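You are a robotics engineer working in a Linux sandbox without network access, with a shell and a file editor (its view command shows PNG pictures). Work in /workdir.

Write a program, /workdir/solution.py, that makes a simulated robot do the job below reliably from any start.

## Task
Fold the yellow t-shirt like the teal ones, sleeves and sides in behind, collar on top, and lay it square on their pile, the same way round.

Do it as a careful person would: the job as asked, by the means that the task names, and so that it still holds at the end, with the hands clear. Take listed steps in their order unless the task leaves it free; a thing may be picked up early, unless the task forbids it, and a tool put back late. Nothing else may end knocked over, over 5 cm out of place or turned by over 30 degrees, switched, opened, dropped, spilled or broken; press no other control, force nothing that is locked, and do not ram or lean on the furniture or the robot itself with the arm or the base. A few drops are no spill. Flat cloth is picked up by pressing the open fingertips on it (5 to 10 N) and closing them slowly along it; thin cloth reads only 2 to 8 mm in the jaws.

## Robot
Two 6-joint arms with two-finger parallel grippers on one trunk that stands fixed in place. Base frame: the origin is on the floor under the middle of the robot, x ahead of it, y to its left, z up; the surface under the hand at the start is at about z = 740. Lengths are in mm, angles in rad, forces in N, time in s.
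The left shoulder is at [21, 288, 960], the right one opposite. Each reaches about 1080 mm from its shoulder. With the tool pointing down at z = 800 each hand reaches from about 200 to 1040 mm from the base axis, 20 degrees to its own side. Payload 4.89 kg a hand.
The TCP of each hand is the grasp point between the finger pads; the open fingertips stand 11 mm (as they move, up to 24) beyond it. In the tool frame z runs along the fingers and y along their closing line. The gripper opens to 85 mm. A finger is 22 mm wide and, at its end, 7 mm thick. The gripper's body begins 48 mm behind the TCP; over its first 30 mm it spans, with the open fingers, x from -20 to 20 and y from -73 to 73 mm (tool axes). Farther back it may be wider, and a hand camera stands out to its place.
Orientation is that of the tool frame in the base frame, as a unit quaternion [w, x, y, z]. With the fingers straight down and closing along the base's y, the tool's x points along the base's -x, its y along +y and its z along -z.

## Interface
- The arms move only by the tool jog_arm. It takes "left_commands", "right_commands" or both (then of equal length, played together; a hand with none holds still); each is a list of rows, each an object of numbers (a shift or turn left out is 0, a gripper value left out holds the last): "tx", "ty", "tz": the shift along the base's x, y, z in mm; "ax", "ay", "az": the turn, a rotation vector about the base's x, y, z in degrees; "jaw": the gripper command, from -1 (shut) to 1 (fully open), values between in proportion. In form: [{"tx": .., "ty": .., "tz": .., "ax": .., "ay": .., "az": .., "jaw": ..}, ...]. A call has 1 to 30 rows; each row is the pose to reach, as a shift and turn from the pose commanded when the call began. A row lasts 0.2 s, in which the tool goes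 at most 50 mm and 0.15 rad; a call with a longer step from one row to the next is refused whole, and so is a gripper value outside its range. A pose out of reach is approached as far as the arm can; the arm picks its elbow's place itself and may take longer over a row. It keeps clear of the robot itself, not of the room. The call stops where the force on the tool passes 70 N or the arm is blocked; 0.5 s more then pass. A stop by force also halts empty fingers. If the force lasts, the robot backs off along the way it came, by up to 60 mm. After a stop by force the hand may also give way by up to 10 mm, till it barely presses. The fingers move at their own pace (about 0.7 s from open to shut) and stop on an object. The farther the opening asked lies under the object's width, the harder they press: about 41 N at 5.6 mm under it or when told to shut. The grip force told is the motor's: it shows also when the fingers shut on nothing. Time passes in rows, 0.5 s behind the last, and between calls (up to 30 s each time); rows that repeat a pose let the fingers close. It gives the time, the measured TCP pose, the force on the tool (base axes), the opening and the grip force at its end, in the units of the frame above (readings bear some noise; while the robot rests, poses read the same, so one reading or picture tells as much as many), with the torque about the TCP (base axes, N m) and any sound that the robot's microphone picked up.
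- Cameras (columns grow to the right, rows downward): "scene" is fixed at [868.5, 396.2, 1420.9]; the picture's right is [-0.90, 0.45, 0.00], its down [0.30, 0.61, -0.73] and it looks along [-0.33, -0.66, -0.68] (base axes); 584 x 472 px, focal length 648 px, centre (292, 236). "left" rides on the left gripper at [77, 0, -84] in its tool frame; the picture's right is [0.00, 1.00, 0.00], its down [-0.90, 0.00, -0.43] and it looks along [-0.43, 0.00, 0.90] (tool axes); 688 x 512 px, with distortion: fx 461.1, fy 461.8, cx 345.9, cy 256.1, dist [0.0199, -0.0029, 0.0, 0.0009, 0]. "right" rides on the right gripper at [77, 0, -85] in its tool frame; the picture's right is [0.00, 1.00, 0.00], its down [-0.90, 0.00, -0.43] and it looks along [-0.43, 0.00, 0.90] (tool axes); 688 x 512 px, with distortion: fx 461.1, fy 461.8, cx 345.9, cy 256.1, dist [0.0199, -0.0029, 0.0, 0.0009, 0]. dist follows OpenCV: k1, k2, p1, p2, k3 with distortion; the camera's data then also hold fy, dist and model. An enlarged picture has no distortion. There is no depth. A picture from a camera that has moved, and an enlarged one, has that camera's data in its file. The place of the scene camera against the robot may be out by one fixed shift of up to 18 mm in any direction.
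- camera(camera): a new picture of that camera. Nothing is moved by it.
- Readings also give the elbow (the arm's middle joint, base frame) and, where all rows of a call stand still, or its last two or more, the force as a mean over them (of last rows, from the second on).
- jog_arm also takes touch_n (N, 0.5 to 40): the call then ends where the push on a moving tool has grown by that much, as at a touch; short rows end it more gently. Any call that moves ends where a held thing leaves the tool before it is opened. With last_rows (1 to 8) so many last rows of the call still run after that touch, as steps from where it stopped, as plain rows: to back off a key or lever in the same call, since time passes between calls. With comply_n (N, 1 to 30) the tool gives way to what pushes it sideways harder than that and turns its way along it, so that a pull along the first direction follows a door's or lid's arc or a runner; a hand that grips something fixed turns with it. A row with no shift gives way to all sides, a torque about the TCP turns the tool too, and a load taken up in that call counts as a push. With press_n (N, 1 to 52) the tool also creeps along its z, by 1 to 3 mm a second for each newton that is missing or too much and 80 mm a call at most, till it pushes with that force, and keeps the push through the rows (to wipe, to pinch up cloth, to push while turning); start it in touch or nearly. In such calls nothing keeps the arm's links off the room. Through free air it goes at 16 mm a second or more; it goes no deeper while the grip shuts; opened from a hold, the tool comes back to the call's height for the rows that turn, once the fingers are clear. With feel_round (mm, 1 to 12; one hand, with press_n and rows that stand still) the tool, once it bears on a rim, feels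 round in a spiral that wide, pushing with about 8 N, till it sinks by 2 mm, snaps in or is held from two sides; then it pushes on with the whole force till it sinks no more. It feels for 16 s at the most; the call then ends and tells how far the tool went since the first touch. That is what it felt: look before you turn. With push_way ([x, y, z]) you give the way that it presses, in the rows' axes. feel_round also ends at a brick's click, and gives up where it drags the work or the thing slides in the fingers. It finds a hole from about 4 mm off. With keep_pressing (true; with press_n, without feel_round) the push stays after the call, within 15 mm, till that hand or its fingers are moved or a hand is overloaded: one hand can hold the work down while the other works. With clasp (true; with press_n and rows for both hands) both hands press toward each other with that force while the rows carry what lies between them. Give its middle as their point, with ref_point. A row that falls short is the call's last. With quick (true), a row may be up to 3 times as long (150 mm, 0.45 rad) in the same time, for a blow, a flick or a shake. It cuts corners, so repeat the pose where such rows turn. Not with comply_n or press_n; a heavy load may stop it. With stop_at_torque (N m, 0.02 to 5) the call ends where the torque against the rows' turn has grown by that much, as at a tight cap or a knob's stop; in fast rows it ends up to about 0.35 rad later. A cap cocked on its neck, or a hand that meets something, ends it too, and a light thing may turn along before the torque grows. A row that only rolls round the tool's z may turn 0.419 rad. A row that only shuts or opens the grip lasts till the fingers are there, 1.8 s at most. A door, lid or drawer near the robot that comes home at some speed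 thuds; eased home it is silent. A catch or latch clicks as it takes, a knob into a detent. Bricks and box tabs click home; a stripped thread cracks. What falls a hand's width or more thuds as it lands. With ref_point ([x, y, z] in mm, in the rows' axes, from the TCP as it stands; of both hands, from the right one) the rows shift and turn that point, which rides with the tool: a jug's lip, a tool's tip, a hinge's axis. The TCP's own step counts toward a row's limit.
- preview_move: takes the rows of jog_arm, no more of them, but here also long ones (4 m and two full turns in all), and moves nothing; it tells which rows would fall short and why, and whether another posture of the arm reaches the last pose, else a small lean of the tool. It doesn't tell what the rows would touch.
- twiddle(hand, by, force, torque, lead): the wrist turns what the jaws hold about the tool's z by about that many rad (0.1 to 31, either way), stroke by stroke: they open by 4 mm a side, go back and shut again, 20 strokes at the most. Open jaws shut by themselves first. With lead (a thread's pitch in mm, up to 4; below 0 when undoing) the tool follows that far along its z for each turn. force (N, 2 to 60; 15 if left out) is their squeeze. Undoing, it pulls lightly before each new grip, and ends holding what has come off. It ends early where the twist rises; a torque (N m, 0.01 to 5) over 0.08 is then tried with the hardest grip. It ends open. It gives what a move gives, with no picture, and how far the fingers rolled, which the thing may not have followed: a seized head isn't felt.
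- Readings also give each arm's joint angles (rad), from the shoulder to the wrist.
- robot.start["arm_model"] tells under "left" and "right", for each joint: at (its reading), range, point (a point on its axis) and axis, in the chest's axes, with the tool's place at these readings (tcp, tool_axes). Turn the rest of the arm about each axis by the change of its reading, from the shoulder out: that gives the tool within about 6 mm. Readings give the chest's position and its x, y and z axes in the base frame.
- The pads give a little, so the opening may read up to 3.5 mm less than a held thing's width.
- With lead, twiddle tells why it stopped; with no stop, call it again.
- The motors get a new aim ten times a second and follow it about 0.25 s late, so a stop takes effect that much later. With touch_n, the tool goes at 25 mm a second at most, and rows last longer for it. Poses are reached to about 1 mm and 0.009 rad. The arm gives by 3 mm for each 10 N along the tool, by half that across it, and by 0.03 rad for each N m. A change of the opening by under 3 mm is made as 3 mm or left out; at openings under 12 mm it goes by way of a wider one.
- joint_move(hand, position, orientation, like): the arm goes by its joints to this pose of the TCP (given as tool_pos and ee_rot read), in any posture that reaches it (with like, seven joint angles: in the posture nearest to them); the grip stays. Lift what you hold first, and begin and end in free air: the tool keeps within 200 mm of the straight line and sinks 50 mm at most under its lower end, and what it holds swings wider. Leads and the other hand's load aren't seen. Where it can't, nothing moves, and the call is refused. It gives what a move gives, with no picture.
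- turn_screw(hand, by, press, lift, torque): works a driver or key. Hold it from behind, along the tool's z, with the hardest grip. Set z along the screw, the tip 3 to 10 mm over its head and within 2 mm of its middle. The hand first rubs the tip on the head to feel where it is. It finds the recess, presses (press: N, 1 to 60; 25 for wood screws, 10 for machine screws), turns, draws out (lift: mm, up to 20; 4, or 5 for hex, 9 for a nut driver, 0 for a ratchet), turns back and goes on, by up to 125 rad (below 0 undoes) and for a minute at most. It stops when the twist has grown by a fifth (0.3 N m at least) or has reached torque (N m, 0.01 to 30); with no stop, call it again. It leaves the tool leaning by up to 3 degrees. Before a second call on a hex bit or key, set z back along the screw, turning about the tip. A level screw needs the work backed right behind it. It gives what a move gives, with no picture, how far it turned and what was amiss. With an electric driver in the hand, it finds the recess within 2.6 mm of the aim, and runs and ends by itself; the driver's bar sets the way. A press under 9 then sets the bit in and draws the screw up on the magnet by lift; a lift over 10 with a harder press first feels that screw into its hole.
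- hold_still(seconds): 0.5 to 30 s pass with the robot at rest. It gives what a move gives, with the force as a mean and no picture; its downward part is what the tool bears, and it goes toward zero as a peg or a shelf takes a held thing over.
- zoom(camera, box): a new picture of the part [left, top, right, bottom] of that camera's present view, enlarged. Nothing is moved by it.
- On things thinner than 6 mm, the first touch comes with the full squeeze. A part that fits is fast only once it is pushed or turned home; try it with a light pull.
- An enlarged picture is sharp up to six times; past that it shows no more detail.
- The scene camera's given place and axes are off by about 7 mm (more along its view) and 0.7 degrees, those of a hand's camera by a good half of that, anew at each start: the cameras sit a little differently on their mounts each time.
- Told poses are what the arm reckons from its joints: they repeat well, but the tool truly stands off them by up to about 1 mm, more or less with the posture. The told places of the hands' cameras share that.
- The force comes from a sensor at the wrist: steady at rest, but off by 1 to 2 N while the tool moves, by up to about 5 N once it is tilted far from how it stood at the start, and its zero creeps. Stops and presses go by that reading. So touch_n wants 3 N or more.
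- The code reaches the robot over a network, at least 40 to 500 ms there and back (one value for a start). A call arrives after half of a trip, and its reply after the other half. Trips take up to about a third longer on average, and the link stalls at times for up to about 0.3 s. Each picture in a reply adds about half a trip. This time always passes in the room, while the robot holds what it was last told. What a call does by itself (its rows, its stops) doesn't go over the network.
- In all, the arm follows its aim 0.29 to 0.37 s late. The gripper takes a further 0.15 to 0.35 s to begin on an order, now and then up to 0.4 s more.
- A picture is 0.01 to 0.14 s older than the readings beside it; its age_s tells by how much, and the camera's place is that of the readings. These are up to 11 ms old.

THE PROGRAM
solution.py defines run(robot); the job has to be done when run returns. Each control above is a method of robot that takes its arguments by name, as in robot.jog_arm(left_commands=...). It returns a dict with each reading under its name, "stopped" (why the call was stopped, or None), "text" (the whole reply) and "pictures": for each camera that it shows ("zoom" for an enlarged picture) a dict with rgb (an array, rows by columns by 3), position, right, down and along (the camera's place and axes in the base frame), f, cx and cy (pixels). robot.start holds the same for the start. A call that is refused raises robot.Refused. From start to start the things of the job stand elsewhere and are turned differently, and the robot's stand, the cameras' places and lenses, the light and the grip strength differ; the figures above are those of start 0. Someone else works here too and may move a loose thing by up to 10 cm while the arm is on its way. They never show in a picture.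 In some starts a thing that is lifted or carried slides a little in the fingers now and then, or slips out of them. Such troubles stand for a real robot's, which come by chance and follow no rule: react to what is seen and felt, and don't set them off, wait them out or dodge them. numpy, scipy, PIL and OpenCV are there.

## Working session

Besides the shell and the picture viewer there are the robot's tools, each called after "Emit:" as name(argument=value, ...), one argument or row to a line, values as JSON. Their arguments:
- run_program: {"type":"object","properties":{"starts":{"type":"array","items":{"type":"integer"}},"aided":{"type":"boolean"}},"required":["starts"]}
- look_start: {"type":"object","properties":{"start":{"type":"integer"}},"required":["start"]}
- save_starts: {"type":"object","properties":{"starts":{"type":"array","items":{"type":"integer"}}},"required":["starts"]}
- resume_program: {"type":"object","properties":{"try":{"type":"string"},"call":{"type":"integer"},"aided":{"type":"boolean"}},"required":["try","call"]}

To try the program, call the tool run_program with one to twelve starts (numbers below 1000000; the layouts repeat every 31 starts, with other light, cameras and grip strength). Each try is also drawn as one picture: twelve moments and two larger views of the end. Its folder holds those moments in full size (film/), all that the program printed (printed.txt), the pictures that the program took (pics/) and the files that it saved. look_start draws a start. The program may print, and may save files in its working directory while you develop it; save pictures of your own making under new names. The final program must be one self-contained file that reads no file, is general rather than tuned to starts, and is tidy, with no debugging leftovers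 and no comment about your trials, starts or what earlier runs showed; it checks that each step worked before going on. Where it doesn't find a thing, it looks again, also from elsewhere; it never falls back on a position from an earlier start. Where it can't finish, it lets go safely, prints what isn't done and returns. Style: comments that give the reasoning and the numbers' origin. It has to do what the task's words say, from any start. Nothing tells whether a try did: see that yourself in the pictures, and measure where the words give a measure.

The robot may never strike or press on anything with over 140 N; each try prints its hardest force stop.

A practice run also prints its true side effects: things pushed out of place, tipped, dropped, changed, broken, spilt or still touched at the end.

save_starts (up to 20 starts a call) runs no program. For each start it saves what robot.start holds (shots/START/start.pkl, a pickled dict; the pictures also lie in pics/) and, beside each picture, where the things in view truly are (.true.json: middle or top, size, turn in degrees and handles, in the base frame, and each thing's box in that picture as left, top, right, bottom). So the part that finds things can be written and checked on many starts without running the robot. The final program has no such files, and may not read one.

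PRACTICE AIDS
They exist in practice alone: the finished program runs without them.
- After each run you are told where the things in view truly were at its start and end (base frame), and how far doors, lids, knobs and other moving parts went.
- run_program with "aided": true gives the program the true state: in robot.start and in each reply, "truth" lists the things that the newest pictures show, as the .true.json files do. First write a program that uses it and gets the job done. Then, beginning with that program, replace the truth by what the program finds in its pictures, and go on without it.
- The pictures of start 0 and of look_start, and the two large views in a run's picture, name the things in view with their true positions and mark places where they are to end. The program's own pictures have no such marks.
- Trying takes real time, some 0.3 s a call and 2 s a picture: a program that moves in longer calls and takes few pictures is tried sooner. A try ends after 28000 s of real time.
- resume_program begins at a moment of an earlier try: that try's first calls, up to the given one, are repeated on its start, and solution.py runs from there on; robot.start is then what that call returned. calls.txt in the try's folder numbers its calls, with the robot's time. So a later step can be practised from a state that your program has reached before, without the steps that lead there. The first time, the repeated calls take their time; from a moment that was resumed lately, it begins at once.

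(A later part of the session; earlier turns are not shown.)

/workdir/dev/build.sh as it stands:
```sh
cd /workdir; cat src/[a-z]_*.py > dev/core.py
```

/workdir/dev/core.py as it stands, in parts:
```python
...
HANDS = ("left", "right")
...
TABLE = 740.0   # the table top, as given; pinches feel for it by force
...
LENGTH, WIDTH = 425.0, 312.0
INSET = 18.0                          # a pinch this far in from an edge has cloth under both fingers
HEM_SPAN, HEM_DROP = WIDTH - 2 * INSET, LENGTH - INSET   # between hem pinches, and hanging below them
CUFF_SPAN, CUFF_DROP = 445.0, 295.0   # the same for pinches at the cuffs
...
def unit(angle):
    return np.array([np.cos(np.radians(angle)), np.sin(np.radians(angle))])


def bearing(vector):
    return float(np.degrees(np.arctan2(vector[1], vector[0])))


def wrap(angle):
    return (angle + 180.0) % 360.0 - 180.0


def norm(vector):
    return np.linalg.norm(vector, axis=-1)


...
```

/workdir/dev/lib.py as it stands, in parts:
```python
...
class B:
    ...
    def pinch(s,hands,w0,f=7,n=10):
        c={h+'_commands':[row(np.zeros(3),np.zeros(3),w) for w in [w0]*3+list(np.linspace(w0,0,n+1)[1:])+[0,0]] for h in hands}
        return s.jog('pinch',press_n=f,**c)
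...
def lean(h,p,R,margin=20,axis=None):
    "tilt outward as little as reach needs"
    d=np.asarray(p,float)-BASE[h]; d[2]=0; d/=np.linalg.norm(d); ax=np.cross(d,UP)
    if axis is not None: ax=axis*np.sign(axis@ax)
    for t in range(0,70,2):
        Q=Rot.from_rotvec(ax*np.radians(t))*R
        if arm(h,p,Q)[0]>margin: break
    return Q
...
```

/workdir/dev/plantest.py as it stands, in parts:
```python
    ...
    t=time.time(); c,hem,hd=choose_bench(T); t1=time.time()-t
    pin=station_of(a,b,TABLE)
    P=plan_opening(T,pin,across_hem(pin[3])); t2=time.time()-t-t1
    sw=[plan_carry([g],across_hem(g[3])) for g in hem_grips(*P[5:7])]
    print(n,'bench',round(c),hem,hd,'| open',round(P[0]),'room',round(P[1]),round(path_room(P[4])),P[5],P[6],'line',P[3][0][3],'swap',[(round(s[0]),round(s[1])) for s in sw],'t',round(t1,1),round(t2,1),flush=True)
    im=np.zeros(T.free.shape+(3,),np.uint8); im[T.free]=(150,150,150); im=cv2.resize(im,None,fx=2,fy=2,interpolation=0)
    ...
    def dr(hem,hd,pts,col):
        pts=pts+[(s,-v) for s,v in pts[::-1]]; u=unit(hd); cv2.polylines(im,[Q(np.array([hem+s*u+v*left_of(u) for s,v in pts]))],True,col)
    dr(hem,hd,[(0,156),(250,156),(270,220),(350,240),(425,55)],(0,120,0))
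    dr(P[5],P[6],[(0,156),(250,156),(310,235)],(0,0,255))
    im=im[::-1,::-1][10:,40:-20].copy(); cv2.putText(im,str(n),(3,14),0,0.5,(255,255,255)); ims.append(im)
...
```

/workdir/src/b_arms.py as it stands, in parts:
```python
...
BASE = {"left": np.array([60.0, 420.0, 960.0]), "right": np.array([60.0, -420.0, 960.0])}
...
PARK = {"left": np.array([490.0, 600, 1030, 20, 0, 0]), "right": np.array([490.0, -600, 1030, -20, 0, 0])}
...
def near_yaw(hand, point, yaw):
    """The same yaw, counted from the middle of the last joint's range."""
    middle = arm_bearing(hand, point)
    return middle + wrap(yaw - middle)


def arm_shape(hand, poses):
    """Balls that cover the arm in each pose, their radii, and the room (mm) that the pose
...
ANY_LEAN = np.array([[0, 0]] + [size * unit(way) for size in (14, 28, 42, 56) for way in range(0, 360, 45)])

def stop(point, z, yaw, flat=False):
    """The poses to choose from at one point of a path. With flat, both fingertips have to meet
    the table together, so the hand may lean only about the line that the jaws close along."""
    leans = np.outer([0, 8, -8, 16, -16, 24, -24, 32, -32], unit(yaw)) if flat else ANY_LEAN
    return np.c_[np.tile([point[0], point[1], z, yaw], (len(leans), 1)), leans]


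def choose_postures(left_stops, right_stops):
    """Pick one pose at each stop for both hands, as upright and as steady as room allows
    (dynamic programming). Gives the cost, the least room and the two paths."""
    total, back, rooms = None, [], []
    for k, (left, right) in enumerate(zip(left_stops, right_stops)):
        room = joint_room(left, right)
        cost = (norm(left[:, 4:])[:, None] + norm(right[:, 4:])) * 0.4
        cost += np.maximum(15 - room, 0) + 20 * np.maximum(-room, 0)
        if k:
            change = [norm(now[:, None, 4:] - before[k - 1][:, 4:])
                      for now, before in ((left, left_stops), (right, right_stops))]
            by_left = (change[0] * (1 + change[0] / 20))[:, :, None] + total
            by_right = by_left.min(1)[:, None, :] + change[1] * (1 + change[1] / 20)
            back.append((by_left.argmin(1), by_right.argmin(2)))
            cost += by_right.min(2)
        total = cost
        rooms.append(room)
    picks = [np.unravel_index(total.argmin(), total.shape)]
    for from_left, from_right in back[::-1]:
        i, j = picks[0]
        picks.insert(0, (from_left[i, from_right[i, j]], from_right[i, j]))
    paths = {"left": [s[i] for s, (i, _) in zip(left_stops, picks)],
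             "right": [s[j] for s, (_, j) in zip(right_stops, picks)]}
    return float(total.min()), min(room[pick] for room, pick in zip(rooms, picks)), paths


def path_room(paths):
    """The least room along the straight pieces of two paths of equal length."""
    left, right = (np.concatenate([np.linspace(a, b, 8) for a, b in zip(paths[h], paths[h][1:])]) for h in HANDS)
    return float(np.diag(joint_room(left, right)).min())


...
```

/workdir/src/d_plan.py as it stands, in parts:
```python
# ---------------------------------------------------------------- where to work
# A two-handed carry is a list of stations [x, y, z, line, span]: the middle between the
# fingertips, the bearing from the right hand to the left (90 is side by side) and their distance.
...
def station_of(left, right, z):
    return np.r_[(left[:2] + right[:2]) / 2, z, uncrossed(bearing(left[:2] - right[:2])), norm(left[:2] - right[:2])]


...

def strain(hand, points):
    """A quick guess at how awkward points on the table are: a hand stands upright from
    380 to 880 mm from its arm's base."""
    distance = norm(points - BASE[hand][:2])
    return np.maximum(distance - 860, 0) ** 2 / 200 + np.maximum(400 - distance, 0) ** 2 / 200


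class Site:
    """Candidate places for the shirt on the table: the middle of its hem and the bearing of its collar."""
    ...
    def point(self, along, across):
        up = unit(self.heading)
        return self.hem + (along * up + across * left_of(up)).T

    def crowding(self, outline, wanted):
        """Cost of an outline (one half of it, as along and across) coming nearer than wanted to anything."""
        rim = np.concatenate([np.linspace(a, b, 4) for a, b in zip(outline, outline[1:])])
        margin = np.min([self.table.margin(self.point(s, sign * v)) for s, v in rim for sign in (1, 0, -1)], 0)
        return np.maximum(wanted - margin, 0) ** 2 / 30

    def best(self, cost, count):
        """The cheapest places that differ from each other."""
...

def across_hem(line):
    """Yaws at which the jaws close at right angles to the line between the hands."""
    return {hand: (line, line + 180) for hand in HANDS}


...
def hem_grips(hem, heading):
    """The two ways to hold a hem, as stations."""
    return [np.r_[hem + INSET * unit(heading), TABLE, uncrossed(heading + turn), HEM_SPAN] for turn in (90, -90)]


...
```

View /tmp/a.png

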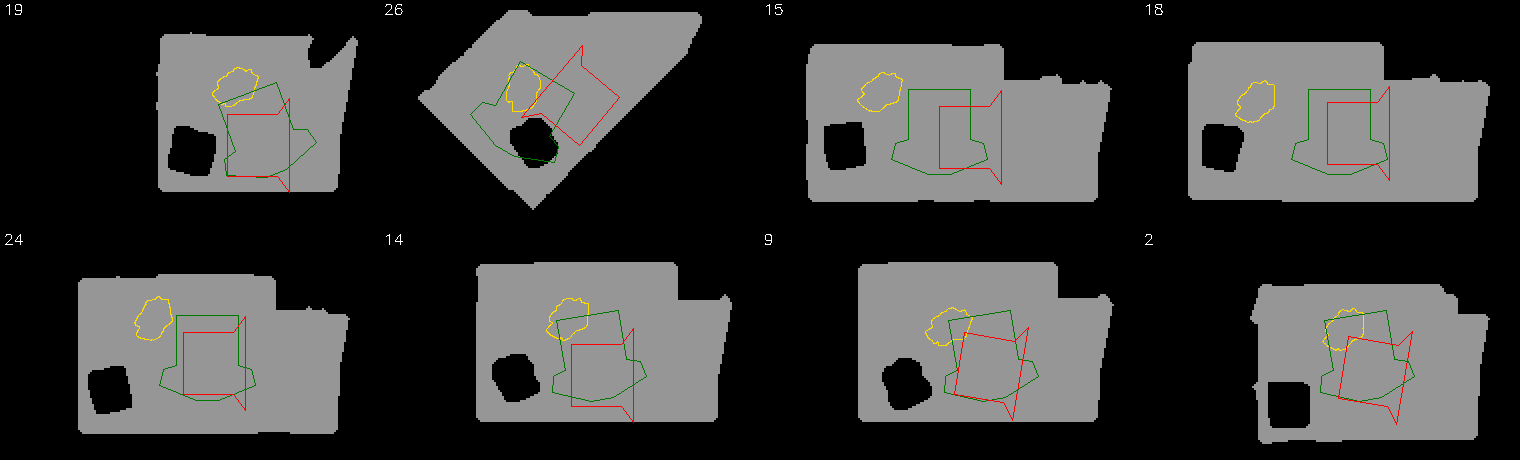

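```bash
cd /workdir; python - <<'E'
s=open('src/b_arms.py').read()
old=s[s.index("def stop(point"):s.index("def choose_postures")]
new='''def stop(point, z, yaw, flat=False, liked=(0, 0)):
    """The poses to choose from at one point of a path, each with its distance from the liked lean.
    With flat, both fingertips have to meet the table together, so the hand may lean only about
    the line that the jaws close along."""
    leans = np.outer([0, 8, -8, 16, -16, 24, -24, 32, -32], unit(yaw)) if flat else np.vstack(
        [np.outer([1, 0.6], liked), ANY_LEAN])
    return np.c_[np.tile([point[0], point[1], z, yaw], (len(leans), 1)), leans, norm(leans - liked)]


def fixed(pose):
    return np.r_[pose, 0.0][None]


'''
s=s.replace(old,new)
s=s.replace("cost = (norm(left[:, 4:])[:, None] + norm(right[:, 4:])) * 0.4","cost = (left[:, 6, None] + right[:, 6]) * 0.4")
s=s.replace("norm(now[:, None, 4:] - before[k - 1][:, 4:])","norm(now[:, None, 4:6] - before[k - 1][:, 4:6])")
s=s.replace("by_left = (change[0] * (1 + change[0] / 20))[:, :, None] + total","change = [size * (0.1 + size / 80) for size in change]\n            by_left = change[0][:, :, None] + total")
s=s.replace("by_left.min(1)[:, None, :] + change[1] * (1 + change[1] / 20)","by_left.min(1)[:, None, :] + change[1]")
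s=s.replace('[s[i] for s, (i, _)','[s[i, :6] for s, (i, _)').replace('[s[j] for s, (_, j)','[s[j, :6] for s, (_, j)')
open('src/b_arms.py','w').write(s)

s=open('src/d_plan.py').read()
old=s[s.index("# A two-handed carry"):s.index("def strain(")]
new='''# A two-handed carry is a list of stations [x, y, z, line, span, trail]: the middle between the
# fingertips, the bearing from the right hand to the left (90 is side by side), their distance,
# and how far the fingers should lean toward the left of that line.

SIDE = {"left": 1.0, "right": -1.0}


def station(middle, z, line, span, trail=0.0):
    return np.r_[middle[:2], z, 90.0 + wrap(line - 90.0), span, trail]


def between(left, right, z=TABLE):
    return station((left + right) / 2, z, bearing(left - right), norm((left - right)[:2]))


def hand_point(place, hand):
    return place[:2] + SIDE[hand] * place[4] / 2 * unit(place[3])


def yaw_options(hand, path, yaws, pinching):
    """The stops of one hand for the two best of the yaws that it may begin with.
    The path gives a point, a height, a turn and a liked lean for each stop."""
    options = []
    for rank, yaw in enumerate(yaws):
        yaw = near_yaw(hand, path[0][0], yaw)
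        stops = [stop(point, z, yaw + turn, pinching and k == 0, liked) for k, (point, z, turn, liked) in enumerate(path)]
        costs = [(0.4 * s[:, 6] + 5 * np.maximum(15 - arm_shape(hand, s)[2], 0)).min() for s in stops]
        options.append((costs[0] + sum(costs) + 3 * (rank // 2), stops))
    return [stops for _, stops in sorted(options, key=lambda option: option[0])[:2]]


def plan_carry(stations, yaws, begin=None):
    """Postures for a carry that starts with a pinch, or in the poses begin. The hands turn with
    their line, so that the cloth is not wrung. Gives the cost, the least room and the paths."""
    options = []
    for hand in HANDS:
        path = [(hand_point(s, hand), s[2], s[3] - stations[0][3], s[5] * unit(s[3] + 90)) for s in stations]
        options.append(yaw_options(hand, path, yaws[hand], pinching=begin is None))
        if begin:
            options[-1][0][0] = fixed(begin[hand])
    return min((choose_postures(left, right) for left, right in itertools.product(*options)), key=lambda plan: plan[0])


def plan_single(path, yaws):
    """The hand and the poses for a one-handed move, the other arm parked."""
    plans = []
    for hand in HANDS:
        parked = [fixed(PARK[HANDS[hand == "left"]])] * len(path)
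        for stops in yaw_options(hand, path, yaws, pinching=True):
            cost, room, paths = choose_postures(*((stops, parked) if hand == "left" else (parked, stops)))
            plans.append((cost + norm(path[0][0] - BASE[hand][:2]) / 100, room, hand, paths[hand]))
    return min(plans, key=lambda plan: plan[0])[1:]


def hang_and_lay(pinch, drop, end, way):
    """Stations that lift cloth till it hangs drop mm long, stretch it (from the third station to the
    fourth) and lay it down at 45 degrees along the bearing way, to finish at the station end."""
    hang = station(end[:2] - (drop + 50) * unit(way), TABLE + drop + 25, *end[3:5])
    rise, raised = pinch.copy(), pinch + 0.3 * (hang - pinch)
    rise[2], raised[2] = TABLE + 0.45 * drop, hang[2] + 30
    stations = [pinch, rise, np.r_[raised[:4], pinch[4], 0], np.r_[raised[:4], end[4], 0]]
    stations += list(np.linspace(stations[-1], hang, 2 + int(abs(hang[3] - raised[3]) / 35))[1:])
    return stations + [station(end[:2] - back * unit(way), TABLE + height, *end[3:5])
                       for back, height in ((drop, drop - 35), (drop / 2, drop / 2 - 10), (25, 22), (0, 8))]


'''
s=s.replace(old,new)
old=s[s.index("def across_hem("):]
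new='''def square_to(line, along_too=False):
    """Yaws at which the jaws close at right angles to the line between the hands, or else along it."""
    return {hand: line + np.array([0, 180, 90, -90])[:2 + 2 * along_too] for hand in HANDS}


def hem_station(hem, heading, turn=-90):
    """The pinches on a hem. With the usual turn, the right hand has the corner left of the heading."""
    return station(hem + INSET * unit(heading), TABLE, heading + turn, HEM_SPAN)


def choose_bench(table):
    """Where to lay the shirt for folding: face down with the collar toward the robot, so that the
    hands that lift its shoulders hold it with its front to the robot, as the pile wants it."""
    site = Site(table, np.arange(90, 271, 10))
    cost = site.crowding([(0, 0), (0, 160), (250, 165), (270, 225), (370, 240), (LENGTH + 15, 90), (LENGTH + 15, 0)], 50)
    for hand in HANDS:
        cost += strain(hand, site.point(INSET, -SIDE[hand] * HEM_SPAN / 2))
        cost += strain(hand, site.point(LENGTH - 30, -SIDE[hand] * 75))
        for along, across in ((320, 215), (320, 0), (INSET, 60)):
            cost += np.min([strain(h, site.point(along, SIDE[hand] * across)) for h in HANDS], 0)
    rated = []
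    for guess, hem, heading in site.best(cost + 0.1 * np.abs(site.heading - 180), 10):
        end = hem_station(hem, heading)
        shoulders = station(hem + (LENGTH - 30) * unit(heading), TABLE, heading - 90, 150)
        guess += plan_carry(hang_and_lay(end, HEM_DROP, end, heading + 180)[:-5:-1], square_to(end[3]))[0]
        rated.append((guess + plan_carry([shoulders], square_to(shoulders[3]))[0], hem, heading))
    return min(rated, key=lambda entry: entry[0])


def swap_sites(table, length, wing):
    """Places where the hem points at the robot, so that either hand can take either corner.
    The cloth reaches length mm from the hem, and wing mm to each side at its far end."""
    site = Site(table, np.r_[np.arange(-140, -39, 10), np.arange(40, 141, 10)])
    cost = site.crowding([(-15, 0), (-15, 160), (150, 160)], 45)
    cost += site.crowding([(150, 160), (length - 70, 165), (length, wing), (length, 0)], 15)
    corners = [site.point(INSET, across) for across in (HEM_SPAN / 2, -HEM_SPAN / 2)]
    cost += np.sum([strain(hand, corner) for hand in HANDS for corner in corners], 0)
    bisector = np.mean([np.degrees(np.arctan2(*(site.hem - BASE[hand][:2]).T[::-1])) for hand in HANDS], 0)
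    return site, cost + (np.abs(wrap(site.heading - bisector)) - 90) ** 2 / 20


def swap_cost(hem, heading):
    grips = [hem_station(hem, heading, turn) for turn in (90, -90)]
    return sum(plan_carry([grip], square_to(grip[3]))[0] for grip in grips)


def plan_opening(table, pinch):
    """Hang the shirt by its cuffs and lay it so that its hem comes to lie at a swap site."""
    site, cost = swap_sites(table, CUFF_DROP + 30, CUFF_SPAN / 2)
    ranked = []
    for turn in (90, -90):
        line = 90 + wrap(site.heading + turn - 90)
        extra = np.maximum(np.abs(line - 90) - 110, 0) * 20 + np.abs(line - pinch[3]) * 0.05
        for hand in HANDS:
            across = SIDE[hand] * np.sign(turn) * CUFF_SPAN / 2
            extra += 0.3 * (strain(hand, site.point(CUFF_DROP + 10, across)) + strain(hand, site.point(-40, across)))
        ranked += [(guess + swap_cost(hem, heading), hem, heading, turn) for guess, hem, heading in site.best(cost + extra, 10)]
    plans = []
    for guess, hem, heading, turn in sorted(ranked, key=lambda entry: entry[0])[:4]:
        end = station(hem + (CUFF_DROP + 10) * unit(heading), TABLE, heading + turn, CUFF_SPAN)
        stations = hang_and_lay(pinch, CUFF_DROP, end, heading)
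        effort, room, paths = plan_carry(stations, square_to(pinch[3], along_too=True))
        plans.append((guess + 0.3 * effort, room, stations, paths, hem, heading))
    return min(plans, key=lambda plan: plan[0])


'''
s=s.replace(old,new)
open('src/d_plan.py','w').write(s)
s=open('dev/plantest.py').read()
s=s.replace("station_of(a,b,TABLE)","between(a,b)").replace("plan_opening(T,pin,across_hem(pin[3]))","plan_opening(T,pin)").replace("[plan_carry([g],across_hem(g[3])) for g in hem_grips(*P[5:7])]","[plan_carry([g],square_to(g[3])) for g in (hem_station(*P[4:6],t) for t in (90,-90))]")
s=s.replace("path_room(P[4])),P[5],P[6],'line',P[3][0][3]","path_room(P[3])),P[4],P[5],'line',P[2][-1][3],'pinch',[np.round(P[3][h][0][3:]) for h in HANDS]").replace("dr(P[5],P[6]","dr(P[4],P[5]")
open('dev/plantest.py','w').write(s)
E
sh dev/build.sh; python dev/plantest.py "[0,19,26,15,18,24,21,6,12,22]"
```

```text
0 bench 4 [ 820. -160.] 180.0 | open 17 room 11 7 [580. -20.] -90.0 line 180.0 pinch [array([-69.,   0.,  -0.]), array([-69.,   0.,  -0.])] swap [(0, 45), (0, 30)] t 2.9 4.3
19 bench 36 [ 760. -280.] 210.0 | open 98 room 11 9 [ 520. -240.] -90.0 line 180.0 pinch [array([-70.,   6., -15.]), array([-70.,   0.,  -0.])] swap [(1, 14), (0, 36)] t 4.3 7.5
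26 bench 208 [860. 180.] 130.0 | open 320 room -15 -15 [ 640. -200.] 50.0 line 140.0 pinch [array([-16.,   0.,  -0.]), array([-106.,    9.,   31.])] swap [(0, 38), (24, 4)] t 4.6 6.5
15 bench 3 [760.  20.] 180.0 | open 26 room 11 9 [480.   0.] -90.0 line 180.0 pinch [array([-64.,   0.,  -0.]), array([26., 22., 10.])] swap [(0, 45), (0, 41)] t 3.6 5.0
18 bench 3 [760. -40.] 180.0 | open 25 room 17 17 [ 540. -140.] -100.0 line 170.0 pinch [array([-52.,   0.,  -0.]), array([38., 19., 15.])] swap [(0, 45), (0, 29)] t 4.2 4.2
24 bench 3 [820. -80.] 180.0 | open 24 room 6 6 [ 540. -140.] -100.0 line 170.0 pinch [array([-41.,   0.,  -0.]), array([49., 11., 12.])] swap [(0, 45), (0, 29)] t 4.0 7.1
21 bench 3 [780. -40.] 180.0 | open 94 room -9 -9 [480.   0.] -90.0 line 180.0 pinch [array([-78.,   0.,  -0.]), array([12., 31.,  7.])] swap [(0, 45), (0, 41)] t 9.0 6.5
6 bench 3 [760. -20.] 180.0 | open 18 room 10 10 [ 540. -140.] -100.0 line 170.0 pinch [array([-70.,   0.,  -0.]), array([20.,  8.,  3.])] swap [(0, 45), (0, 29)] t 3.5 6.6
12 bench 9 [ 800. -280.] 200.0 | open 27 room 11 11 [ 500. -200.] -100.0 line 170.0 pinch [array([-166.,   -0.,   -0.]), array([-76.,   0.,  -0.])] swap [(0, 43), (0, 41)] t 9.4 7.1
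22 bench 5 [ 840. -180.] 200.0 | open 21 room 15 4 [580. -80.] -90.0 line 180.0 pinch [array([-79.,   0.,  -0.]), array([-79.,   0.,  -0.])] swap [(0, 45), (0, 39)] t 4.6 5.6
```

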